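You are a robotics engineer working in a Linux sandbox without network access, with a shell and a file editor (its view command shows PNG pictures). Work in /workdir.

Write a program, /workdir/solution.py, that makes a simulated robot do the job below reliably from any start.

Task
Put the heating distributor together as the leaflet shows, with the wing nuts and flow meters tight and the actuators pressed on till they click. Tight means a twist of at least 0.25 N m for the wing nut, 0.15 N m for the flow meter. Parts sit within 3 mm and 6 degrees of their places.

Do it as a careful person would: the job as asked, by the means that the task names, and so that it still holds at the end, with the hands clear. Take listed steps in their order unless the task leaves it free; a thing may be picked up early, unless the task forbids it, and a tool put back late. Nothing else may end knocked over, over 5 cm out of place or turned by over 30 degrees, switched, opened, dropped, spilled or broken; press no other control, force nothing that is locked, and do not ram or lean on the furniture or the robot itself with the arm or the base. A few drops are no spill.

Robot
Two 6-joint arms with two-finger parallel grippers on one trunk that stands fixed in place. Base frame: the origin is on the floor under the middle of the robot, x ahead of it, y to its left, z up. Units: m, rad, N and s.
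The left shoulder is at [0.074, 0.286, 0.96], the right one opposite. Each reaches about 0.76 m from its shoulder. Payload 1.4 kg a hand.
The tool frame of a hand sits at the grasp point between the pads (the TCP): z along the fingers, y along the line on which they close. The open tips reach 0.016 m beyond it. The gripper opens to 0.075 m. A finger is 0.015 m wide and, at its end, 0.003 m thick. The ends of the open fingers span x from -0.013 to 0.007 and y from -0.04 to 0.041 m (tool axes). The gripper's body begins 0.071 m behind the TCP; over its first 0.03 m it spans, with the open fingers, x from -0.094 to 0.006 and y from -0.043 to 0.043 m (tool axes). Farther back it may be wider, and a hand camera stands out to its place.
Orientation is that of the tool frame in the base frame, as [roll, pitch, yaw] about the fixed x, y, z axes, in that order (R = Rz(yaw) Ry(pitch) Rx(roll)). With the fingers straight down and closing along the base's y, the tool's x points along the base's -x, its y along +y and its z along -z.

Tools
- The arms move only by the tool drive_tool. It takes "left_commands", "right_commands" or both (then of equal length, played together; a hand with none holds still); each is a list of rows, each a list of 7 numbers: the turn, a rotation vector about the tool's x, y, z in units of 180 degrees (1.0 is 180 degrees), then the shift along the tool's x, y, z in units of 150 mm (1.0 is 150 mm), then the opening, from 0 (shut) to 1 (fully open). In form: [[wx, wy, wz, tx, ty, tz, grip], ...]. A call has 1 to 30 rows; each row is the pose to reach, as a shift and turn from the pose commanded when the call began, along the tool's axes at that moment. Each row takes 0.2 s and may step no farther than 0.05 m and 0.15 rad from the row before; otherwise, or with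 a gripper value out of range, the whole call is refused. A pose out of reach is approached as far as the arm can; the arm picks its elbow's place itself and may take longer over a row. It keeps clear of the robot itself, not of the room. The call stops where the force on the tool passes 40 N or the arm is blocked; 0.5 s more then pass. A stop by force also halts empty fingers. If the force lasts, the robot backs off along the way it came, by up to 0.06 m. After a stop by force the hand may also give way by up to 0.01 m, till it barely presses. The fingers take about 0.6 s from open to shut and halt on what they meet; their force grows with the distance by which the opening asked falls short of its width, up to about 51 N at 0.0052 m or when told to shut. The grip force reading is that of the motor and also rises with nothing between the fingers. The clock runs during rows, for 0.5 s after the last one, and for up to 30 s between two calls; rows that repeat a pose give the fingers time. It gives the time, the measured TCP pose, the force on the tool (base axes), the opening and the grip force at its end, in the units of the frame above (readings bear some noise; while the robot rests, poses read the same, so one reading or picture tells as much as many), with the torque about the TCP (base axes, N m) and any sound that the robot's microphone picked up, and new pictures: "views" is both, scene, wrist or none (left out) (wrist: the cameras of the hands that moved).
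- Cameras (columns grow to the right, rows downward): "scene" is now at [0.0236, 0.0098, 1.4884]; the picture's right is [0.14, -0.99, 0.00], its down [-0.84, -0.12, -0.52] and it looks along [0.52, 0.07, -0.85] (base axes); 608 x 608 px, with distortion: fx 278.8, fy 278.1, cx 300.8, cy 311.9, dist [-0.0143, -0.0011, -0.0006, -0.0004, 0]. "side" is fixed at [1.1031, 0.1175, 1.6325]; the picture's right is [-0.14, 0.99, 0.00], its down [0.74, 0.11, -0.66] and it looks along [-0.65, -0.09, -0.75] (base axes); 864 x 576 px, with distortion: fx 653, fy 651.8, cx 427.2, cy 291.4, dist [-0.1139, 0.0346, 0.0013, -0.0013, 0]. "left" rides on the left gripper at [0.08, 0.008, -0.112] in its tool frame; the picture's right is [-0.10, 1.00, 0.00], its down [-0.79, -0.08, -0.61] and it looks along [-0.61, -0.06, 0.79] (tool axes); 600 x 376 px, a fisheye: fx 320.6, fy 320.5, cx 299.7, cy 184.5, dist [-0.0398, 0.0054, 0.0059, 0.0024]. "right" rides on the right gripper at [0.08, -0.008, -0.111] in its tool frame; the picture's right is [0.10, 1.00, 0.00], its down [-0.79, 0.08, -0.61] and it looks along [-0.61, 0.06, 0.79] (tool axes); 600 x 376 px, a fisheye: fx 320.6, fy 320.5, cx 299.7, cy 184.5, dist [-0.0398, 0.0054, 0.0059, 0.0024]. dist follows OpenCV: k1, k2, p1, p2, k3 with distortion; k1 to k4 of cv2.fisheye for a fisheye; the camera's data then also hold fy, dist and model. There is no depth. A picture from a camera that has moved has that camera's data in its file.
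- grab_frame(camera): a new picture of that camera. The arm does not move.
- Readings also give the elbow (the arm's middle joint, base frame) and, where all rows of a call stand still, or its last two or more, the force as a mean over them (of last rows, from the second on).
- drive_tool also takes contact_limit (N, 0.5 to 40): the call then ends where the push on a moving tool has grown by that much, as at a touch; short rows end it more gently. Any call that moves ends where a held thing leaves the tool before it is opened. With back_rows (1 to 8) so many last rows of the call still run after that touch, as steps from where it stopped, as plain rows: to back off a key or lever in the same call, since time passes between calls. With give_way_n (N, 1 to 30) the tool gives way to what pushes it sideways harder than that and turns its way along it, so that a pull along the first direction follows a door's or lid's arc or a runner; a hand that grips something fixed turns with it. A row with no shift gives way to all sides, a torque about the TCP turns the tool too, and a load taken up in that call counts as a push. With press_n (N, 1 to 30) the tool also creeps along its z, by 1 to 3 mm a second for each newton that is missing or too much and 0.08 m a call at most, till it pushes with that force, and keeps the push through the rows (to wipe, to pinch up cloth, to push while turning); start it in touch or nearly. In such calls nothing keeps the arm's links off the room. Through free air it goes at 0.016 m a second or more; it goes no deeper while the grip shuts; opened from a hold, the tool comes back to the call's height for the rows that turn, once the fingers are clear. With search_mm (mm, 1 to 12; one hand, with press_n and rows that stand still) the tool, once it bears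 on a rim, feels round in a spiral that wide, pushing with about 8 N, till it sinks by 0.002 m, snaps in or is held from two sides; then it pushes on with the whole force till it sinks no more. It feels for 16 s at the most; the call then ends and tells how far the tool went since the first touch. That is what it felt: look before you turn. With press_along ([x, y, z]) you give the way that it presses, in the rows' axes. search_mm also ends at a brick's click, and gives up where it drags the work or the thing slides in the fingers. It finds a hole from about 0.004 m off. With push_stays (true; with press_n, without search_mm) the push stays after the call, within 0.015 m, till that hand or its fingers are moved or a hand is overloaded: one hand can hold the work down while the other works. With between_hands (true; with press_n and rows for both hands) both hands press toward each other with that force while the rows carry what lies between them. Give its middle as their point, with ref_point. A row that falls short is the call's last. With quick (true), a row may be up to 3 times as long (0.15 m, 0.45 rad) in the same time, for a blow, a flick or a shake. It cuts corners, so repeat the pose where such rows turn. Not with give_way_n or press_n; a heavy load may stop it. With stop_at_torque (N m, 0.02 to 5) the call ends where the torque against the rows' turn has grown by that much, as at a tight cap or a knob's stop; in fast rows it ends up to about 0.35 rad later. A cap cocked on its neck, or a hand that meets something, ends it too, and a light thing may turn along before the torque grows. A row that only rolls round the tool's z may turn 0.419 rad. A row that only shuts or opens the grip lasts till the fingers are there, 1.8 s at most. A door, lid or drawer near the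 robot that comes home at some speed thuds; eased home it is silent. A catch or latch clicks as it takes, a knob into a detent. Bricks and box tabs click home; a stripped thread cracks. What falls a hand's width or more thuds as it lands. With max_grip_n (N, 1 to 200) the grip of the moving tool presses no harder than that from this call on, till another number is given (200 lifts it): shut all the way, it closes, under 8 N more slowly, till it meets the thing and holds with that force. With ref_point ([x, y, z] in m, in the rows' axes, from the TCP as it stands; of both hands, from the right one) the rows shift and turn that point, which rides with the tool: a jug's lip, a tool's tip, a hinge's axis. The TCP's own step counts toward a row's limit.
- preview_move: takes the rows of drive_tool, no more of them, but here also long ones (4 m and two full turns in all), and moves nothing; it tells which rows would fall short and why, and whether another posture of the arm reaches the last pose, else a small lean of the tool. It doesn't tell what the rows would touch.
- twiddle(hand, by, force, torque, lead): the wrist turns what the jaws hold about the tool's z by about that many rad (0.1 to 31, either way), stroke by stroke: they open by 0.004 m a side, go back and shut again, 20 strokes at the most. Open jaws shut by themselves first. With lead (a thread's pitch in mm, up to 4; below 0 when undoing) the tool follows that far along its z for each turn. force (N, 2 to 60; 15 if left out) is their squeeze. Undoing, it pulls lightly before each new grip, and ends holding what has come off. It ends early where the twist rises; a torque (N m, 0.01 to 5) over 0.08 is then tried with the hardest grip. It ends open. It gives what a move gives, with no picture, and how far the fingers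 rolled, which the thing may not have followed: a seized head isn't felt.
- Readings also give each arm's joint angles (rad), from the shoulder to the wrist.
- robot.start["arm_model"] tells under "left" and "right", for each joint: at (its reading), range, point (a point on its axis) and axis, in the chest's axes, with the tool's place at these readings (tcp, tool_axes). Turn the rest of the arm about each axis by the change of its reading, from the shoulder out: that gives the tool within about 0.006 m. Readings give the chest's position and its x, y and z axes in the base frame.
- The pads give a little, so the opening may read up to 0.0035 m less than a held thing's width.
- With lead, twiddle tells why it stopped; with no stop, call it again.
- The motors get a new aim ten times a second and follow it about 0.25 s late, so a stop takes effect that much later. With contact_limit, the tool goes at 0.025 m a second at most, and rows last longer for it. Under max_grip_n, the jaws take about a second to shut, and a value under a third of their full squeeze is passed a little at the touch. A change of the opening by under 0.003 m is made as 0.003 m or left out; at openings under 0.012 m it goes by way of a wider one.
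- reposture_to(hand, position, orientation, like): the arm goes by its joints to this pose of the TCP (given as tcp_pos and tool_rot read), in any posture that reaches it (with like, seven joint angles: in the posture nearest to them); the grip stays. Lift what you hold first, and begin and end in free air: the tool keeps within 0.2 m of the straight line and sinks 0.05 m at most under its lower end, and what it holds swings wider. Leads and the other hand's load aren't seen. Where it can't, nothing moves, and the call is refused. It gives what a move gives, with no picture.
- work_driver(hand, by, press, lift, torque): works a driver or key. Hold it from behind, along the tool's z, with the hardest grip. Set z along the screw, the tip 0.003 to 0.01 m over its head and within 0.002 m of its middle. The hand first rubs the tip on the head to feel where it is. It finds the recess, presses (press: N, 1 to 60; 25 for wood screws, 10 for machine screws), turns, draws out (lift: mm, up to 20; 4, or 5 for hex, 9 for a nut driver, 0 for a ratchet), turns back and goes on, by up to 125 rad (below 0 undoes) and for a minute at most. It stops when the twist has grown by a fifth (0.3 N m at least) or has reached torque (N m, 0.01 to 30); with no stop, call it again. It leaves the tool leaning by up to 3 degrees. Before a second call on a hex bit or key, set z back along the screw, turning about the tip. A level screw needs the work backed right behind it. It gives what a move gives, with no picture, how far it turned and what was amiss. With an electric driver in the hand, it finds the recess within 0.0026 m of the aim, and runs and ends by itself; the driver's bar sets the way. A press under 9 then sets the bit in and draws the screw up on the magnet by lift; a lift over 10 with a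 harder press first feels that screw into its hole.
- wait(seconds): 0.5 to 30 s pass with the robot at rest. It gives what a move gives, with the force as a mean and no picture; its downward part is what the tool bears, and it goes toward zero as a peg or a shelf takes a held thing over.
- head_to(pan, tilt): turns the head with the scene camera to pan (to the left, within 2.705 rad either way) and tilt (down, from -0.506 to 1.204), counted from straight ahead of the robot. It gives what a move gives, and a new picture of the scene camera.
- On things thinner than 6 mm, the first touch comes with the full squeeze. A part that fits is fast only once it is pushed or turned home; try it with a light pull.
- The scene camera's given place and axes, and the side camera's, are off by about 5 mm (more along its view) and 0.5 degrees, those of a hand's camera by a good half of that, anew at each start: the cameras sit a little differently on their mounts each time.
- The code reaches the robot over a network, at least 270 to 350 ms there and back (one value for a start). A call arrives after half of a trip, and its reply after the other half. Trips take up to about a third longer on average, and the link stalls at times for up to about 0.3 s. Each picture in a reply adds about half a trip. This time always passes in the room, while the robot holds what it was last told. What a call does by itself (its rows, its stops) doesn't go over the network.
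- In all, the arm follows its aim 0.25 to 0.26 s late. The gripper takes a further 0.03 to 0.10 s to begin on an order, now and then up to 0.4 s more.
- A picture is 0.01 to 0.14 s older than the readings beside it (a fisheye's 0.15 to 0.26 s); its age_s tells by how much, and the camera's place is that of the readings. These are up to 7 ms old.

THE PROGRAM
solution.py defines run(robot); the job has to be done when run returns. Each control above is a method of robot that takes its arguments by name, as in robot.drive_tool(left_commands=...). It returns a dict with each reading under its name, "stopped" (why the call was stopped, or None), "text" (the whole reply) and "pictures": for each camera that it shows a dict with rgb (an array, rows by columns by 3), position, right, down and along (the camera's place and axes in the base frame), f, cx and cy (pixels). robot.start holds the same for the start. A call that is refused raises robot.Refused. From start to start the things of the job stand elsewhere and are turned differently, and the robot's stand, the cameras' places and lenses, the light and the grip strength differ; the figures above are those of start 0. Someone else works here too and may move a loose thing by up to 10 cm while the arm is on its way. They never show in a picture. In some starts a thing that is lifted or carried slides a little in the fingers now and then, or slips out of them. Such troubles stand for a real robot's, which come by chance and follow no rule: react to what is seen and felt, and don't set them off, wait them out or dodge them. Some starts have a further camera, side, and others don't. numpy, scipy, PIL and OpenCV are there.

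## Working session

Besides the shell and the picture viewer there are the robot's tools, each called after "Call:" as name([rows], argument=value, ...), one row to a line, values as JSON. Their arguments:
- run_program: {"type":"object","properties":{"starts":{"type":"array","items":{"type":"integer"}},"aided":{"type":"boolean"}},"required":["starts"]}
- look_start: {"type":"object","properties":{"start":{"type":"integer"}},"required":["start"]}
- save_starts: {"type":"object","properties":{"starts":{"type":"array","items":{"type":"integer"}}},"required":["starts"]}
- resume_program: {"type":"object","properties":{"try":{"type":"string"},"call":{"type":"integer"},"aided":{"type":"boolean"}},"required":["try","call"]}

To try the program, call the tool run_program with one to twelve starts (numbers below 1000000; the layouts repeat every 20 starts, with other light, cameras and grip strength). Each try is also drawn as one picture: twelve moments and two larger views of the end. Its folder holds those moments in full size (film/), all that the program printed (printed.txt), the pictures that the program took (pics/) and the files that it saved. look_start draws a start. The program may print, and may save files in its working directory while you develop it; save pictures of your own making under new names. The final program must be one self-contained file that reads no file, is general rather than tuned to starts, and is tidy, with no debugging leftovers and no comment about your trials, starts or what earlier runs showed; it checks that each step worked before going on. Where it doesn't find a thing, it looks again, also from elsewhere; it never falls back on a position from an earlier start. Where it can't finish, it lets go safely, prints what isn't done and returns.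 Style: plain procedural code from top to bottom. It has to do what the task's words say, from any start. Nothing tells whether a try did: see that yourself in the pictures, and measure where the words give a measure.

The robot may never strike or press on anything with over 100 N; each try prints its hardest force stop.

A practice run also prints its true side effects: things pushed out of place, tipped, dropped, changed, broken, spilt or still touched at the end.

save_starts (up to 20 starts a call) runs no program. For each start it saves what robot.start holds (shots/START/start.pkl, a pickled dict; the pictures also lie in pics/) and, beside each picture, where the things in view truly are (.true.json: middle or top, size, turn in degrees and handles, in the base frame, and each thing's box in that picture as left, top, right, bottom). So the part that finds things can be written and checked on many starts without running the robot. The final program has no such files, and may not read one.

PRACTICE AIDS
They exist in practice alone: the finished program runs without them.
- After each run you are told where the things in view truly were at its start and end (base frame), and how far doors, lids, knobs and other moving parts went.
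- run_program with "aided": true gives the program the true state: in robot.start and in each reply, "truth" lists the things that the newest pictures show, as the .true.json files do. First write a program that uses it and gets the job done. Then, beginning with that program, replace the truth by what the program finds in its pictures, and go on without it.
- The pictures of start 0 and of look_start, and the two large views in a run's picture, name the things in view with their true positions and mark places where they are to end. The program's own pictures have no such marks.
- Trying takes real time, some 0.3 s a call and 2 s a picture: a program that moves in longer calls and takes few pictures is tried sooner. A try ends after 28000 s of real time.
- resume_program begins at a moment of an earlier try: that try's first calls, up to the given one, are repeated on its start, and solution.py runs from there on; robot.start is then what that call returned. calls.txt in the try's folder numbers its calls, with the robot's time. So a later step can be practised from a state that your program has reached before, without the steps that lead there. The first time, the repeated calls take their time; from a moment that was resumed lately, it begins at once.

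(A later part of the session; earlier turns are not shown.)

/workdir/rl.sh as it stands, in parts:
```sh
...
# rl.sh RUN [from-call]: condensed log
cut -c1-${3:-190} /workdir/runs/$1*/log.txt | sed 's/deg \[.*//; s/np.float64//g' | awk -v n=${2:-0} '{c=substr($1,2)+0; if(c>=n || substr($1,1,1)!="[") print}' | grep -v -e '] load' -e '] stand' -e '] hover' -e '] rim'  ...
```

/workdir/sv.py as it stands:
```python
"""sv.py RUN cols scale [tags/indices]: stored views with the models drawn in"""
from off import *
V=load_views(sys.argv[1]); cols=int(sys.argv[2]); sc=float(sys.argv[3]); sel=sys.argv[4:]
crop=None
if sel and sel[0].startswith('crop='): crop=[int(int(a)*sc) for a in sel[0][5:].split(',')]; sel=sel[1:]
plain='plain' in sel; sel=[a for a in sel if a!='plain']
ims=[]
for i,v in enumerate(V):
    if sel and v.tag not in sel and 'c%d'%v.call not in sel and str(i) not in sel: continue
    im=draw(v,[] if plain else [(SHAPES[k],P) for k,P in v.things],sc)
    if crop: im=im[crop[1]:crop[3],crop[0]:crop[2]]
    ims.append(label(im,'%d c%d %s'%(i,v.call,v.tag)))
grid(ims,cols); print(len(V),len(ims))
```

```bash
cd /workdir && for s in 1 3; do grep -E 'posture|LIE|NOW|FLIP|laid|SETBACK|closed|>>|lower' runs/044_start$s/log.txt | sed 's/np.float64//g' | cut -c1-170; echo; done; python3 sv.py 044_start1 3 0.8 posture; cp v/a.png v/b.png; python3 sv.py 044_start3 3 0.8 posture
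```

```text
[74 t219] posture 0 1.7 [((0.86), 0.89), ((0.86), 0.85), ((0.82), 0.89)] 1.66 ([0.313, -0.132, 0.747], 168.0, 0)
[74 t219] posture 1 4.7 [((0.76), 0.8), ((0.79), 0.81), ((0.73), 0.86)] 1.39 ([0.313, -0.132, 0.747], 168.0, 0)
[74 t219] posture 2 12.2 [((0.4), 0.56), ((0.48), 0.51), ((0.33), 0.59)] 0.47 ([0.313, -0.132, 0.747], 168.0, 0)
[74 t219] LIE 1 ('right', '79/42')
[88 t255] closed 0.0216 58.3 ([-1.0, 0.0, 0.3], [0.02, -0.02, 0.04])
[93 t275]   lower 1 4.4 [-2.3, 1.8, 5.8]
[96 t280] laid ([0.333, -0.181, 0.747], -1.0, 180)
[105 t306] posture 0 5.3 [((0.67), 0.88), ((0.81), 0.88), ((0.76), 0.87)] 1.41 ([0.333, -0.181, 0.747], -1.0, 180)
[105 t306] posture 1 0.6 [((0.84), 0.88), ((0.89), 0.9), ((0.78), 0.9)] 1.7 ([0.333, -0.181, 0.747], -1.0, 180)
[105 t306] posture 2 7.0 [((0.44), 0.52), ((0.67), 0.59), ((0.52), 0.55)] 0.82 ([0.333, -0.181, 0.747], -1.0, 180)
[105 t306] NOW 1 [ 0.3344 -0.18    0.7473] -180.4 ([0.333, -0.181, 0.747], -1.0, 180)
[105 t306] FLIP None

[68 t205] posture 0 1.3 [((0.81), 0.91), ((0.92), 0.87), ((0.84), 0.89)] 1.7 ([0.311, 0.328, 0.747], 0.0, 0)
[68 t205] posture 1 3.3 [((0.78), 0.83), ((0.8), 0.82), ((0.77), 0.87)] 1.49 ([0.311, 0.328, 0.747], 0.0, 0)
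[68 t205] posture 2 5.0 [((0.4), 0.52), ((0.26), 0.44), ((0.59), 0.51)] 0.71 ([0.311, 0.328, 0.747], 0.0, 0)
[68 t205] LIE 1 None
[77 t243] posture 0 1.6 [((0.74), 0.92), ((0.92), 0.88), ((0.79), 0.88)] 1.65 ([0.311, 0.328, 0.747], 0.0, 0)
[77 t243] posture 1 3.7 [((0.75), 0.83), ((0.83), 0.84), ((0.64), 0.82)] 1.42 ([0.311, 0.328, 0.747], 0.0, 0)
[77 t243] posture 2 7.2 [((0.45), 0.57), ((0.76), 0.47), ((0.25), 0.57)] 0.74 ([0.311, 0.328, 0.747], 0.0, 0)
[77 t243] NOW 0 [0.3118 0.3283 0.7474] -180.3 ([0.311, 0.328, 0.747], 0.0, 0)
[86 t269] posture 0 2.0 [((0.91), 0.93), ((0.88), 0.85), ((0.78), 0.88)] 1.67 ([0.318, 0.123, 0.747], 14.0, 0)
[86 t269] posture 1 4.0 [((0.82), 0.89), ((0.77), 0.81), ((0.66), 0.88)] 1.45 ([0.318, 0.123, 0.747], 14.0, 0)
[86 t269] posture 2 11.6 [((0.38), 0.62), ((0.29), 0.49), ((0.4), 0.57)] 0.46 ([0.318, 0.123, 0.747], 14.0, 0)
[86 t269] LIE 2 ('right', '66/51')
[95 t302] closed 0.0214 55.3 ([-0.2, -0.1, 0.9], [-0.06, 0.04, 0.02])
[99 t316]   lower 1 5.7 [-2.7, -2.2, 3.4]
[102 t321] laid ([0.356, 0.156, 0.751], 157.0, 90)
[116 t369] posture 0 17.1 [((0.4), 0.1), ((0.46), 0.24), ((0.09), 0.29)] -0.07 ([0.356, 0.156, 0.751], 157.0, 90)
[116 t369] posture 1 1.9 [((0.4), 0.31), ((0.36), 0.34), ((0.38), 0.22)] 0.59 ([0.356, 0.156, 0.751], 157.0, 90)
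[116 t369] posture 2 0.9 [((0.24), 0.46), ((0.24), 0.55), ((0.89), 0.8)] 1.02 ([0.356, 0.156, 0.751], 157.0, 90)
[116 t369] NOW 2 [0.3588 0.1536 0.7513] -23.299999999999997 ([0.356, 0.156, 0.751], 157.0, 90)
[116 t369] FLIP None

35 6
44 12
```

View /workdir/v/b.png

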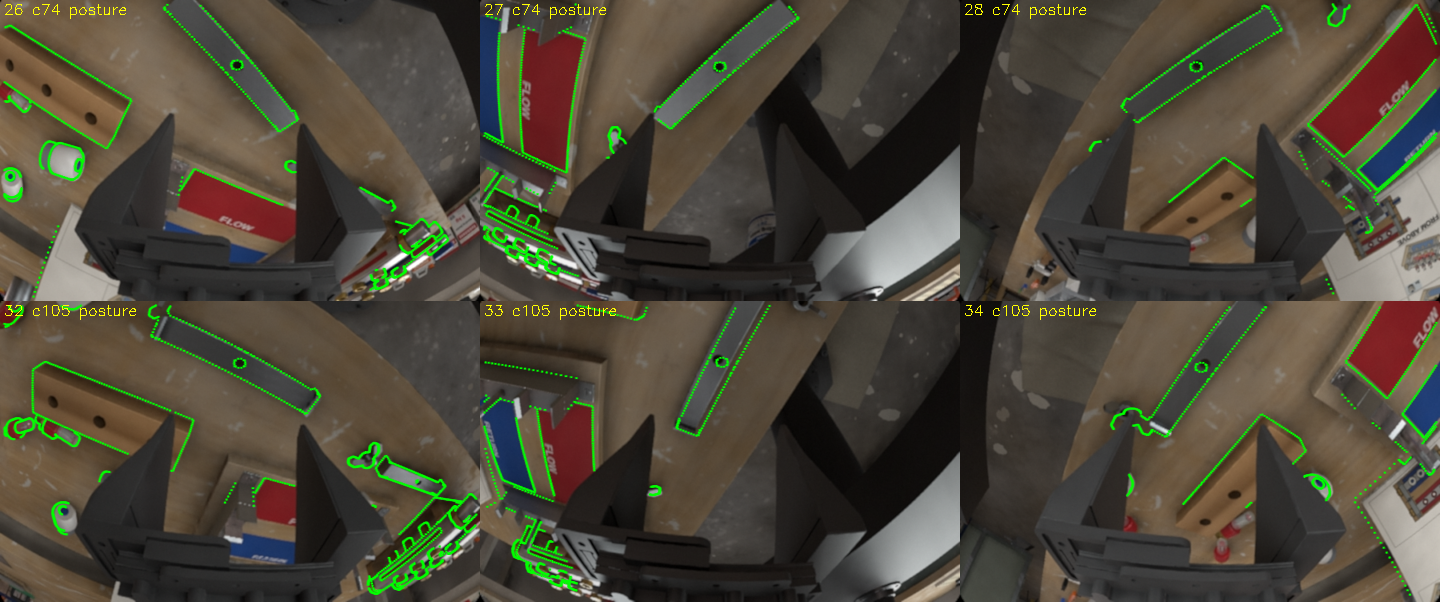

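View /workdir/v/a.png

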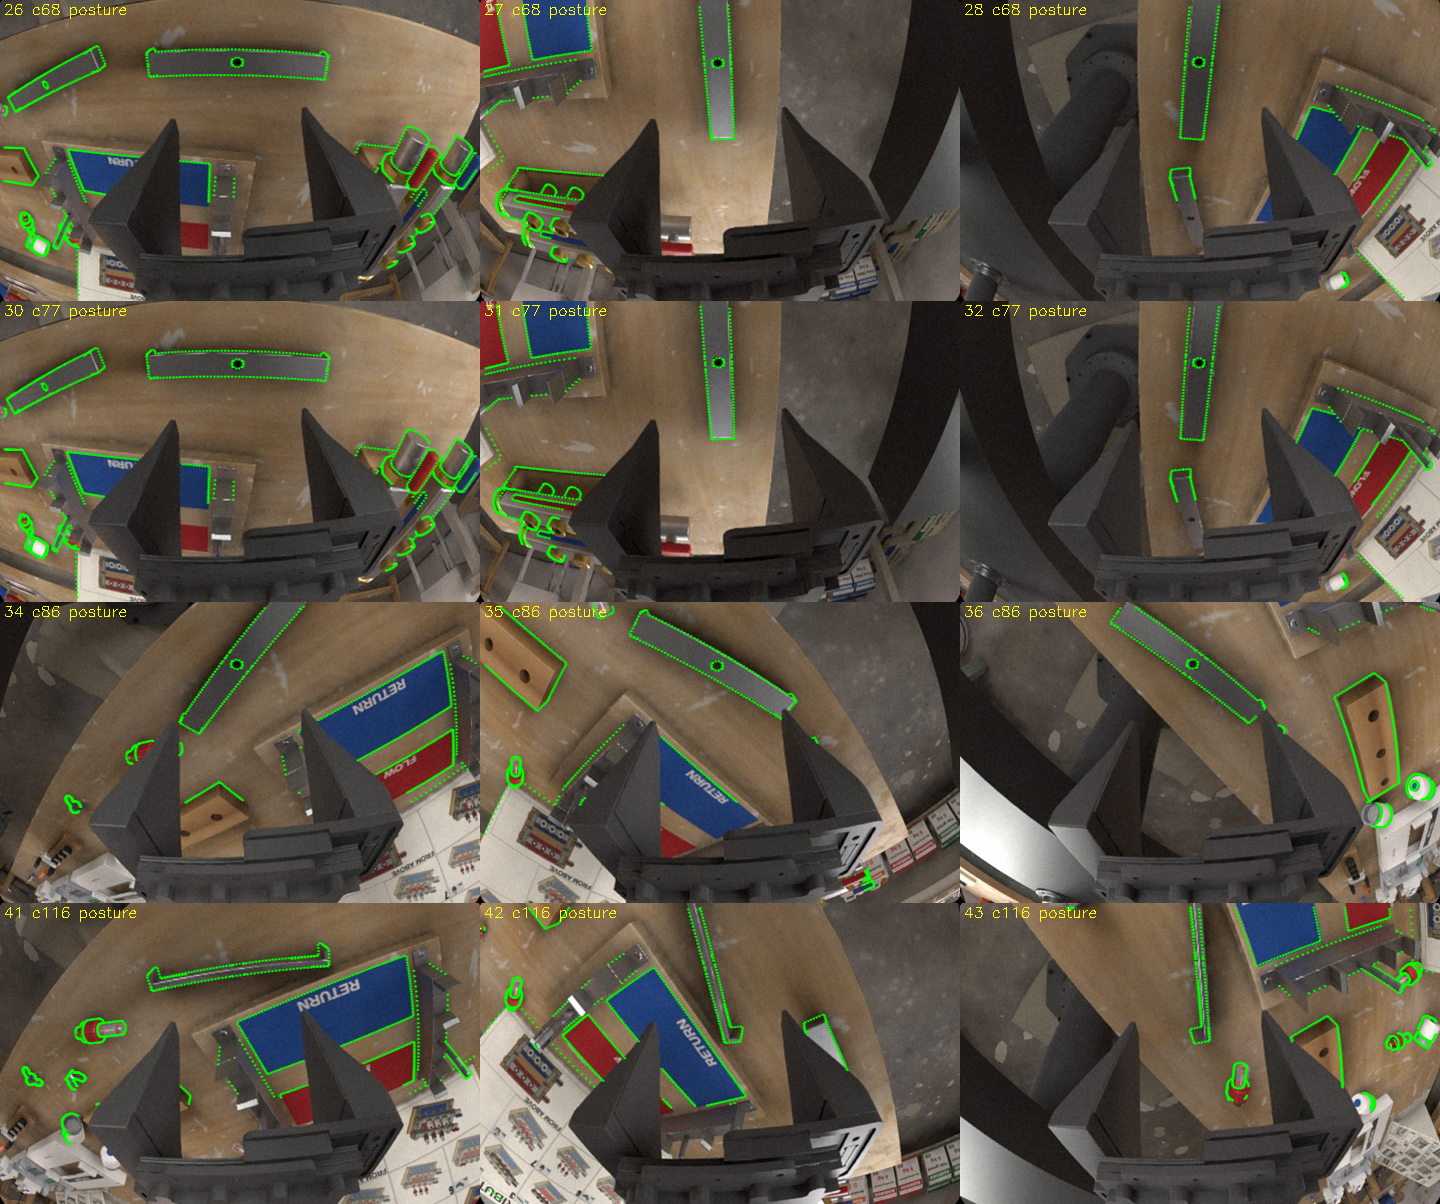

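```bash
cd /workdir && wc -l src/*.py && cat build.py && cat exp.py && cat exp_flip.py && ls runs | tail -20
```

```text
    83 src/dev.py
   337 src/p1_base.py
   170 src/p2_shapes.py
   201 src/p3_vision.py
    81 src/p3b_match.py
   220 src/p3c_find.py
   158 src/p4_plan.py
   166 src/p5_calib.py
   266 src/p6_carry.py
   341 src/p7_skills.py
   155 src/p8_screw.py
   183 src/p9_job.py
  2361 total
"""build.py EXPFILE [RUN CHECKPOINT]: development build of solution.py"""
import sys,glob,base64,zlib,pickle
src=''.join(open(f).read() for f in sorted(glob.glob('src/p*.py')))+open('src/dev.py').read()
blob=''
if len(sys.argv)>2:
    f=glob.glob(f'runs/{sys.argv[2]}*/ck_{sys.argv[3]}.pkl')[0]; raw=open(f,'rb').read()
    blob=base64.b64encode(zlib.compress(raw)).decode(); print(f,'call',pickle.loads(raw)[0])
open('solution.py','w').write(src+'RESUME=%r\n'%blob+open(sys.argv[1]).read())
def main(robot):
    global begin,get_bearings,clear_the_way,checkpoint
    AIDED[0]=1
    if RESUME:
        begin=lambda r:None; get_bearings=lambda:None
        if any(t.place is not None for t in S.things): clear_the_way=lambda:None
    job(robot)
def main(robot):
    global track
    AIDED[0]=1
    begin(robot); get_bearings(); checkpoint('cal')
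    real=track
    for way,th in zip((1,2),loose('strap')):
      try:
        make_sure_of(th); inspect(th); tell_posture(th)
        th.pose=laid('strap',middle(th),heading(th.pose[:3,0]),way)
        track=lambda v,t:True
        for g in grasps('strap',2): g.width=.022
        plan=plan_carry(th,[],np.array([[2.,2,2]]))
        say('LIE',way,plan and (plan.hand,tilts(plan.goal@plan.grasp.tool)))
        if plan: pick(plan,th); lay(plan.hand,plan.goal,plan.rest)
        track=real
        for g in grasps('strap',2): g.width=.015
        th.pose=laid('strap',middle(th),heading(th.pose[:3,1])-np.pi/2); lose(th,th.pose)
        for k in range(4):
            make_sure_of(th); say('NOW',posture_of('strap',th.pose),middle(th),deg(heading(th.pose[:3,1]))-90,near(th))
            if not posture_of('strap',th.pose): break
            plan=plan_carry(th,[],np.array([[2.,2,2]]))
            say('FLIP',plan and (plan.hand,tilts(th.pose@plan.grasp.tool),tilts(plan.goal@plan.grasp.tool),deg(np.arccos(plan.goal[2,2]))))
            try: pick(plan,th); lay(plan.hand,plan.goal,plan.rest)
            except Setback as e: say('SETBACK',e); recover()
      except Setback as e: say('SETBACK',e); track=real; recover()
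032_start13
033_start13
034_start13
035_start13
036_start13
037_start13
038_start13
039_start13
040_start13
041_start13
042_start0
042_start13
042_start14
042_start3
043_start12
043_start15
043_start19
043_start4
044_start1
044_start3
```

```bash
cd /workdir && cat src/p6_carry.py
```

```text
# ---------------------------------------------------------------- planning grasps

TIPS = np.array([[0.0059, 0, 0.016], [-0.0075, 0, 0.0145]])
# For each small part, lying and standing: how far up its axis it is held, how deep the fingertips go, and its width.
HOLDS = {'nut': ((0.0145, 0.0075, 0.041), (0.0055, 0.004, 0.016)), 'meter': ((0.026, 0.009, 0.026), (0.025, 0.007, 0.026)),
         'actuator': ((0.033, 0.01, 0.04), (0.033, 0.012, 0.04))}
# Points by which a part may be pinched just to move it, the best first.
PINCHES = {'nut': [0.011 * Z], 'meter': [0.03 * Z, 0.046 * Z, 0.057 * Z, 0.006 * Z], 'actuator': [0.026 * Z, 0.04 * Z, 0.009 * Z],
           'strap': [0.012 * Z + y * Y for y in (0, 0.035, -0.035, 0.065, -0.065)]}
AZIMUTHS = np.arange(12) * np.pi / 6
ROLLING_ROOM = 0.026


def tip_pose(point, rotation):
    """Tool pose with the fingertips' lowest corner at a point."""
    return pose(point - rotation @ min(TIPS, key=lambda tip: (rotation @ tip)[2]), rotation)


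def pad_pose(contact, rotation, depth):
    """Tool pose with a point well inside the pads, and the fingertips `depth` below it."""
    down = -rotation[2]
    spots = [np.array([x, 0, ((TIPS @ down).max() - depth - x * down[0]) / down[2]]) for x in np.arange(0.003, -0.009, -0.001)]
    spot = max(spots, key=lambda p: min(0.006, 0.0062 - p[0], 0.0153 + 0.11 * p[0] - p[2], 0.81 * p[0] - 0.585 * p[2] + 0.0146))
    return pose(contact - rotation @ spot, rotation)


def new_grasp(tool, width, cost, rough=False, fits=True):
    """A way to hold a thing: the tool in its frame, and its width. `fits`: whether it will do for fitting the thing."""
    return SimpleNamespace(tool=tool, width=width, cost=cost, rough=rough, fits=fits and not rough,
                           corners=apply(tool, hand_corners(round(width + 0.011, 3))))


@functools.lru_cache(None)
def grasps(kind, posture):
    """The grasps that suit a kind in a posture."""
    frame, found = postures(kind)[posture], []
    for tilt, turn in itertools.product(np.radians(np.arange(-55, 61, 5)), (0, np.pi)):
        if kind in BARS and posture:
            tools = [pose(rotation=frame.T) @ tip_pose(np.array([x, 0, -0.004]), pointing(turn, tilt))
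                     for x in np.arange(-0.033, -0.016, 0.001)]
            found.append(max((new_grasp(tool, 0.034, abs(tilt), fits=False) for tool in tools), key=lambda grasp: leeway(kind, grasp)))
        elif kind in BARS:
            found.append(new_grasp(tip_pose(np.array([-0.012, 0, -0.01]), pointing(turn, tilt)), 0.034, abs(tilt)))
            for skew in (0, 0.25, -0.25, 0.5, -0.5):
                point = Z * 0.0185 + 0.003 * np.sign(tilt + 0.1) * spin(2, turn + np.pi / 2 + skew)[:, 0]
                tool = tip_pose(point, pointing(turn + np.pi / 2 + skew, tilt))
                found.append(new_grasp(tool, 0.027, 4 + 2 * abs(tilt) + 8 * abs(skew)))
        elif kind == 'strap' and posture:
            for end in (-0.0745, 0.0745):
                contact, depth, width = (((0, end, -0.009), 0.005, 0.022), ((0.0075, end, 0.002), 0.009, 0.015))[posture - 1]
                tool = pose(rotation=frame.T) @ pad_pose(np.array(contact), pointing(turn + np.pi / 2, tilt), depth)
                found.append(new_grasp(tool, width, 0, fits=False))
        elif kind == 'strap':
            for along, lean in itertools.product((-0.045, 0, 0.045), (0, 0.15, -0.15, 0.3, -0.3, 0.45, -0.45)):
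                rotation = pointing(turn + np.pi / 2, tilt)
                tool = tip_pose(np.array([0, along + 0.008 * rotation[1, 2], -0.0095 + 0.007 * abs(lean)]), rotation)
                cost = 0.5 * abs(tilt) + 30 * abs(along) + 8 * abs(lean) + 40 * lean ** 2
                found.append(new_grasp(pose(0.0135 * Z, spin(1, lean)) @ tool, 0.022, cost))
        else:
            along, depth, width = HOLDS[kind][posture == 1]
            contact = frame[:, 2] * along
            depth = min(depth, contact[2] - (SHAPES[kind].triangles @ frame[2]).min() - 0.0005)
            tool = pose(rotation=frame.T) @ pad_pose(contact, pointing(turn, tilt), depth)
            found.append(new_grasp(tool, width, 0, fits=kind != 'nut' or posture == 1))
    return [grasp for grasp in found if leeway(kind, grasp) > 0]


def leeway(kind, grasp):
    """The room between the open hand and the very thing that it is about to take."""
    points, room = hand_points(grasp.width + 0.011)
    return spare(SHAPES[kind], apply(grasp.tool, points), room) + 0.0015


def span(kind, relative):
    """The least and greatest y of what a thing at a pose in the tool frame has between the fingers."""
    points = apply(relative, load_points(kind))
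    between = points[(points[:, 0] < 0.01) & (points[:, 0] > 0.7 * points[:, 2] - 0.023) & (points[:, 2] < 0.02), 1]
    return between.min(initial=0), between.max(initial=0)


def pinches(hand, thing, where):
    """Rough grasps of a thing as it lies, askew or by one end: good enough to bring it within easier reach.

    A wing nut is only pinched about square: by its wings, or by the faces of its hub above them.
    """
    kind, lying, options, found = thing.kind, abs(where[2, 2]) < 0.7, [], []
    angles = np.radians(list(itertools.product(np.arange(0, 360, 5), (0, 7, -7, 14, -14), np.arange(-60, 41, 2))))
    angles = angles[(np.abs(np.sin(2 * angles[:, 0])) < 0.6) | (kind != 'nut')]
    axis, skew = heading(where[:3, 1 if kind == 'strap' else 2 if lying else 0]), np.abs(np.sin(angles[:, :1]))
    tools = np.tile(np.eye(4), (len(angles), 1, 1))
    tools[:, :3, :3] = Rotation.from_euler('ZXY', angles + [axis, 0, 0]).as_matrix() @ pointing(0)
    awkward = 4 + 3 * np.abs(np.sin(2 * angles[:, 0])) + 2 * skew[:, 0] + 8 * np.abs(angles[:, 1])
    for point, (grip, shallow) in itertools.product(PINCHES[kind], (((-0.001, 0, 0.009), 0), ((0.002, 0, 0.0125), 2))):
        contact = np.where((skew > 0.9) & (kind == 'nut' and lying), apply(where, 0.0046 * Z) + 0.008 * Z, apply(where, point))
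        tools[:, :3, 3] = contact - tools[:, :3, :3] @ grip
        costs = awkward + shallow + 80 * np.linalg.norm(point - PINCHES[kind][0])
        order = costs + reach_cost(hand, tools, 0.04)
        above = (tools[:, 2, :3] @ hand_corners(0.03).T).min(1) + tools[:, 2, 3] > TABLE - 0.002
        options += [(order[k], costs[k], tools[k].copy()) for k in np.nonzero(np.isfinite(order) & above)[0]]
    for _, cost, tool in sorted((options[k] for k in S.random.permutation(len(options))[:3000]), key=lambda option: option[0]):
        low, high = span(kind, inverse(tool) @ where)
        grasp = new_grasp(inverse(where) @ tool @ pose(Y * (low + high) / 2), high - low, cost, rough=True)
        if grasp.width < 0.066 and np.isfinite(reach_cost(hand, where @ grasp.tool, 0.04)) and leeway(kind, grasp) > 0:
            found.append((min(0.003, room_for(hand, grasp, thing, where, grasp.width + 0.011)), grasp))
        if sum(room == 0.003 for room, _ in found) == 12:
            break
    return [grasp for room, grasp in sorted(found, key=lambda pair: -pair[0])[:12] if room >= 0]


def reach_cost(hand, tools, least=0.08):
    """The cost of having a hand at tool poses and just above them: high near the joints' limits and where it failed."""
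    margin = np.minimum(slack(hand, solve_many(hand, tools)), slack(hand, solve_many(hand, lifted(tools, 0.035))))
    cost = np.where(margin > least, np.maximum(0, 0.4 - margin) / 0.3, np.inf)
    for tool in S.arm[hand].failures:
        close = np.linalg.norm(tools[..., :3, 3] - tool[:3, 3], axis=-1) < 0.07
        cost = cost + 3 * (close & ((tools[..., :3, :3] * tool[:3, :3]).sum((-1, -2)) > 2.96))
    return cost


def room_for(hand, grasp, thing, where, width):
    """Spare room for the arm that takes or leaves a thing at a pose. A rough pinch may use up some of the margin."""
    tool, least = where @ grasp.tool, 1.0
    for stage in (tool, backed(tool, 0.02), backed(tool, 0.04), lifted(tool, 0.018), lifted(tool, 0.035)):
        q = solve_many(hand, stage)
        points, room = arm_points(hand, q, min(width, 0.075))
        if slack(hand, q) < 0.03 or (points[:, 2] - room).min() < TABLE - 0.002:
            return -1.0
        least = min(least, gap(points, room - 0.003 * grasp.rough, [thing], 0.008, 0))
        if least < 0:
            break
    return least


def stopovers(thing, goal, shunned):
    """Poses in which a thing may be left for a new grasp.

    Each comes with its cost, its pose once it is let go, and a key that is the same for all that end up alike.
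    """
    kind, posture, stops = thing.kind, posture_of(thing.kind, thing.pose), []
    lying = posture if kind == 'nut' and posture != 1 else 0
    for number, (spot, cost) in enumerate(free_spots(thing, shunned)):
        cost += np.linalg.norm(spot - middle(thing)) + np.linalg.norm(spot - goal)
        for azimuth in AZIMUTHS:
            flat = laid(kind, spot, azimuth, lying)
            stops.append((flat, cost + (kind == 'nut'), flat, (number, azimuth, 0)))
            for pitch in {'nut': (0, 0.25, 0.5), 'meter': (0,), 'actuator': (0,)}.get(kind, ()):
                tipped = set_on(thing.shape, spin(2, azimuth) @ spin(0, pitch), spot, TABLE)
                stops.append((tipped, cost + 2 * pitch + (kind == 'meter'), laid(kind, spot, azimuth, 1),
                              (number, azimuth * (kind == 'nut'), 1)))
            for pitch in (0.7, 0.85, 1.0, 1.15) if kind == 'strap' and posture else ():
                leaning = flat @ pose(-0.077 * Y, spin(0, pitch)) @ pose(0.077 * Y)
                stops.append((leaning, cost + 6 * pitch, flat, (number, azimuth, 0)))
    return stops + cradles(thing) if kind in BARS else stops


def cradles(bar):
    """Stopovers on the rest, where a bar that is set down on a lower edge rolls upright."""
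    stops = []
    for side, turn in itertools.product((-0.044, 0.044), (0, np.pi)):
        upright = things_of('rest')[0].pose @ pose((0, side, 0.051), spin(2, turn))
        for roll in (0, 0.25, -0.25, 0.35, -0.35, 0.45, -0.45, 0.55, -0.55):
            edge = np.array([0, -0.0145 * np.sign(roll), -0.017])
            stops.append((upright @ pose(edge, spin(0, roll)) @ pose(-edge), 1 + 6 * roll ** 2, upright, ('rest', side, turn)))
    return stops


def plan_carry(thing, goals, shunned=None):
    """The first step of the cheapest way to bring a thing to one of the goals, laying it down between grasps.

    Without goals, any place on the table will do that is far from the shunned points.
    """
    kind, where = thing.kind, settled(thing.kind, thing.pose)
    posture = posture_of(kind, where)
    turns = AZIMUTHS if kind in SMALL[1:] and posture else [0, 0.25, -0.25] if kind == 'strap' and not posture else [0]
    starts = [turned_about(where, centre_of(thing.shape, where), turn) for turn in turns]
    families = {posture, 1, 0 if kind != 'nut' or posture == 1 else 1} if kind in SMALL else {0, posture}
    ways = [(hand, grasp) for hand in HANDS for family in families for grasp in grasps(kind, family)]
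    plan = cheapest_way(thing, starts, goals, [], ways) if goals else None
    if plan is None or plan.cost > 9.5:
        stops = stopovers(thing, (goals + [where])[0][:3, 3], shunned)
        plan = cheapest_way(thing, starts, goals, stops, ways)
        if (plan is None or plan.cost > 24) and kind in PINCHES:
            ways += [(hand, grasp) for hand in HANDS for grasp in pinches(hand, thing, where)]
            plan = cheapest_way(thing, starts, goals, stops, ways)
    return plan


def way_costs(thing, poses, ends, hand, grasp):
    """What it costs to take or leave a thing with a grasp in each of the poses, obstacles aside."""
    cost, tools = np.full(len(poses), np.inf), poses @ grasp.tool
    usable = (poses[:, 2, :3] @ grasp.corners.T).min(1) + poses[:, 2, 3] > TABLE - 0.002
    usable[ends] &= grasp.fits
    if grasp.fits and thing.kind in BARS:
        usable &= poses[:, 2, 2] > 0.975
    if grasp.rough:
        usable &= poses[:, 2, :3] @ poses[0, 2, :3] > 0.99
        usable[1:ends.stop] = False
    cost[usable] = 2 + grasp.cost / 2 + reach_cost(hand, tools[usable], 0.04 if grasp.rough else 0.08)
    tilt, glance = np.arccos(np.clip(-tools[ends, 2, :3] @ np.array([Z, (-0.61, 0, 0.79)]).T, -1, 1)).T
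    cost[ends] += 20 * np.maximum(0, tilt - 0.9) + 6 * np.maximum(0, glance - 1.0)
    return cost


def cheapest_steps(cost, first, toll, group, restful, last, count):
    """The cheapest chain of up to `count` carries as (way, pose) pairs, the first pair first, and its cost.

    `cost` is by way and pose; `first`, `toll` and `last` are what it costs to begin at, stop at and end at each pose.
    A thing left at a pose may be taken up again at the restful poses of the same group.
    """
    total, origin, steps, poses = first, np.arange(len(first)), [], np.arange(len(first))
    for _ in range(count):
        source = (total + cost).argmin(1)
        taken = total[source] + cost[range(len(cost)), source]
        live = np.append(np.nonzero(np.isfinite(taken))[0], 0)
        way = live[(taken[live, None] + cost[live]).argmin(0)]
        total = taken[way] + cost[way, poses] + toll
        steps.append((total + last, source, way, origin))
        order, best = np.argsort(-total), np.zeros(group.max() + 1, int)
        best[group[order]] = order
        origin = best[group]
        total = np.where(restful, total[origin], np.inf).astype(np.float32)
    number = int(np.argmin([step[0].min() for step in steps]))
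    at, used = steps[number][0].argmin(), []
    for _, source, way, origin in steps[number::-1]:
        used = [(way[at], source[way[at]]), (way[at], at)] + used
        at = origin[source[way[at]]]
    return used, steps[number][0].min()


def cheapest_way(thing, starts, goals, stops, ways):
    """Search over ways to hold a thing and poses to leave it in; room is checked where the best chain so far needs it."""
    poses, ends = np.array(starts + goals + [stop[0] for stop in stops]), slice(len(starts), len(starts) + len(goals))
    keys, opening_at, free = {}, {}, {}
    group = np.array([keys.setdefault(key, len(keys)) for key in list(range(ends.stop)) + [stop[3] for stop in stops]])
    toll = np.r_[np.zeros(ends.stop), [stop[1] for stop in stops]]
    restful = np.array([False] * ends.stop + [np.abs(stop[0] - stop[2]).max() < 1e-6 for stop in stops])
    first, last = np.full((2, len(poses)), np.inf, np.float32)
    first[:ends.start] = [6 * apart(starts[0], start)[1] * (thing.kind == 'strap') for start in starts]
    last[ends if goals else slice(ends.stop, None)] = 0
    cost = np.array([way_costs(thing, poses, ends, *way) for way in ways], np.float32)
    for _ in range(400):
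        used, total = cheapest_steps(cost, first, toll, group, restful, last, 4 if goals and stops else 1)
        if not np.isfinite(total):
            break
        if all(pair in opening_at for pair in used):
            (k, start), (_, end) = used[:2]
            return SimpleNamespace(hand=ways[k][0], grasp=ways[k][1], turn=inverse(starts[0]) @ starts[start], goal=poses[end],
                                   width=opening_at[k, start], rest=stops[end - ends.stop][2] if end >= ends.stop else None,
                                   steps=len(used) // 2, cost=total)
        for at in {at for _, at in used if at >= ends.stop} - set(free):
            free[at] = lies_free(thing, poses[at])
            cost[:, at] += 0 if free[at] else np.inf
        for k, at in {(k, at) for way, at in used for k in range(max(0, way - 4), min(len(ways), way + 5))} - set(opening_at):
            (hand, grasp), room = ways[k], -1
            held = grasp.width + (0.008 * first[at] if at < ends.start else 0)
            extras = ((0.008, 0),) if ends.start <= at < ends.stop else ((0.018, 0), (0.011, 2))
            for extra, penalty in ((ROLLING_ROOM, 0),) if thing.kind in BARS and at >= ends.stop and not restful[at] else extras:
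                if room < 0.002 and np.isfinite(cost[k, at]):
                    room, opening_at[k, at] = room_for(hand, grasp, thing, poses[at], held + extra), min(0.075, held + extra)
                    added = np.inf if room < 0 else penalty + 5 * (1 - room / 0.008) ** 2
            if (k, at) in opening_at:
                cost[k, at] += added
                cost[k, ends.stop:] += 0.05 * min(added, 1) * (at >= ends.stop)
    return None
```

```bash
cd /workdir && cat src/p9_job.py
```

```text
# ---------------------------------------------------------------- the job

def loose(*kinds):
    """The parts of some kinds that are not yet on the stand, the nearest first."""
    return sorted((thing for thing in things_of(*kinds) if thing.place is None),
                  key=lambda thing: min(radius(hand, middle(thing)) for hand in HANDS))


def open_seats(kind):
    """The poses that a part may have in a seat not yet taken; on a bar, in the seat that is next."""
    fits = FITTINGS[kind]
    taken = [thing.place[:2, 3] for thing in things_of(kind) if thing.place is not None]
    seats = [seat for seat in fits.seats if all(np.linalg.norm(other - seat[:2]) > 0.02 for other in taken)]
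    return [pose(seat, spin(2, 2 * np.pi * k / fits.turns)) for seat in (seats[:1] if fits.base in BARS else seats)
            for k in range(fits.turns)]


def goals_for(kind):
    return [base_of(kind).pose @ lifted(seat, FITTINGS[kind].rest) for seat in open_seats(kind)]


def make_sure_of(thing):
    doubtful = thing.seen == 1 or thing.kind in BARS and posture_of(thing.kind, thing.pose)
    if doubtful and not inspect(thing):
        find_again(thing)
    if thing.kind == 'strap' and (thing.tumbled or posture_of(thing.kind, thing.pose)):
        tell_posture(thing)


def move_aside(thing, shunned):
    """Lay a loose thing down well away from some points. Returns whether there was a way to do so."""
    make_sure_of(thing)
    plan = plan_carry(thing, [], shunned)
    if plan:
        say('aside', thing.kind, plan.hand, plan.grasp.rough, plan.goal[:3, 3])
        pick(plan, thing)
        lay(plan.hand, plan.goal, plan.rest)
        make_sure_of(thing)
    return plan is not None


def gap_between(thing, other, rise=0.0):
    """The room between another thing and one that is lifted straight up by `rise`."""
    points = np.vstack([apply(lifted(thing.pose, up), load_points(thing.kind)) for up in np.arange(0, rise + 0.01, 0.02)])
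    return spare(other.shape, apply(inverse(other.pose), points), np.zeros(len(points)), 0.15)


def free_up(thing):
    """Make a thing that cannot be taken easier to get at: move a neighbour away, or drag it."""
    far = min(radius(hand, middle(thing)) for hand in HANDS) > 0.6
    if far and drag(thing):
        return
    for other in sorted(loose('strap', *SMALL), key=lambda other: gap_between(thing, other)):
        if other not in [thing] + thing.evicted and gap_between(thing, other) < 0.09:
            if move_aside(other, apply(thing.pose, load_points(thing.kind))):
                thing.evicted.append(other)
                return
    if far or not drag(thing):
        raise Setback('there is no way to take the ' + thing.kind)


def hemmed_in(thing, coming):
    """Whether the parts that are to come onto the stand would make a loose thing hard to take."""
    real, S.things = S.things, things_of(*FIXTURES) + coming + [thing]
    where, distance = settled(thing.kind, thing.pose), min(gap_between(thing, other, 0.08) for other in coming)
    ways = sum(grasp.cost < 2 and reach_cost(hand, where @ grasp.tool) < 1 and room_for(hand, grasp, thing, where, grasp.width + 0.018) > 0.004
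               for hand in HANDS for grasp in grasps(thing.kind, posture_of(thing.kind, where)))
    S.things = real
    return distance < 0.012 or distance < 0.13 and ways < 2


def clear_the_way():
    """Move away the small parts that the bars would put out of the hands' reach."""
    stand, real, S.things = things_of('stand')[0], S.things, []
    coming = [add_thing(kind, stand.pose @ pose(seat)) for kind in BARS + ('strap',) for seat in FITTINGS[kind].seats]
    coming += [add_thing('meter', coming[0].pose @ pose(seat)) for seat in FITTINGS['meter'].seats]
    S.things, shunned = real, np.vstack([apply(other.pose, load_points(other.kind)) for other in coming])
    for thing in loose('strap', *SMALL):
        for _ in range(8):
            make_sure_of(thing)
            if not hemmed_in(thing, coming) or move_aside(thing, shunned) or not drag(thing):
                break


def fetch(kind):
    """Take up a part of a kind, so that it can be fitted. Gives the hand and the seat."""
    queue = loose(kind)
    for _ in range(10):
        for thing in queue:
            make_sure_of(thing)
            plan = plan_carry(thing, goals_for(kind))
            if plan:
                break
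        else:
            free_up(queue[0])
            continue
        say('plan', kind, plan.hand, plan.steps, 'rough' * plan.grasp.rough, round(plan.grasp.width, 3), mm(plan.grasp.tool[:3, 3]).round(), deg(np.arcsin(plan.grasp.tool[2, 1])) * (kind == 'strap'), tilts(thing.pose @ plan.turn @ plan.grasp.tool), '->', tilts(plan.goal @ plan.grasp.tool), plan.goal[:3, 3], round(float(plan.cost), 1))
        seat = min(open_seats(kind), key=lambda seat: sum(apart(base_of(kind).pose @ seat, plan.goal)))
        pick(plan, thing)
        if plan.steps == 1:
            return plan.hand, seat
        lay(plan.hand, plan.goal, plan.rest)
        queue.sort(key=lambda other: other is not thing)
    raise Setback('the %s does not come to hand' % kind)


def put_on(kind):
    """Bring one more part of a kind into a seat."""
    hand, seat = fetch(kind)
    thing, rest, S.snapped = S.arm[hand].load, lifted(seat, FITTINGS[kind].rest), False
    try:
        enter(hand, seat)
        set_down(hand, seat)
    except Setback:
        if S.arm[hand].load or np.linalg.norm((middle(thing) - centre_of(thing.shape, base_of(kind).pose @ seat))[:2]) > 0.012:
            raise
        recover()
    thing.place, thing.pose = rest, base_of(kind).pose @ rest
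    if kind != 'nut':
        check_place(hand, thing)


def recover():
    """After a setback: put down what is still held, let go of anything else, and take the hands back."""
    for hand in HANDS:
        if S.arm[hand].load:
            put_aside(hand)
            continue
        if S.arm[hand].width < 0.003:
            set_jaws(hand, opening(hand) + 0.02)
        if travel_gap(hand, joints(hand)) < 0.012:
            withdraw(hand)


def persevere(step, attempts):
    """Carry out a step, starting it afresh after each setback."""
    for attempt in range(attempts):
        try:
            if attempt:
                recover()
            return step()
        except (Setback, S.robot.Refused) as trouble:
            say('SETBACK', trouble)
            last = trouble
    raise Setback(str(last))


def fit_one(kind):
    """Put a part on and make it fast, going on from where an earlier attempt got to."""
    if all(thing.done or thing.place is None for thing in things_of(kind)):
        put_on(kind)
    thing = next(thing for thing in things_of(kind) if thing.place is not None and not thing.done)
    if kind in THREADS:
        screw(thing)
    elif kind == 'actuator':
        press(thing)
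    thing.done = True
    say('DONE', kind, near(thing))
    checkpoint('%s%d' % (kind.split()[0], sum(thing.done for thing in things_of(kind))))


def run(robot):
    begin(robot)
    try:
        persevere(get_bearings, 2)
        checkpoint('cal')
        persevere(clear_the_way, 6)
        for kind, fits in FITTINGS.items():
            fits.seats = order_seats(kind) if fits.base in BARS else fits.seats
            while sum(thing.done for thing in things_of(kind)) < len(fits.seats):
                persevere(lambda: fit_one(kind), 12)
    except Setback as trouble:
        print('Stopped:', trouble)
    try:
        persevere(lambda: [recover(), park('left'), park('right')], 3)
    except Setback as trouble:
        print('The hands are not parked:', trouble)
    for kind, fits in FITTINGS.items():
        missing = len(fits.seats) - sum(thing.done for thing in things_of(kind))
        if missing:
            print('Not done: %d of %d %s parts' % (missing, len(fits.seats), kind))
```

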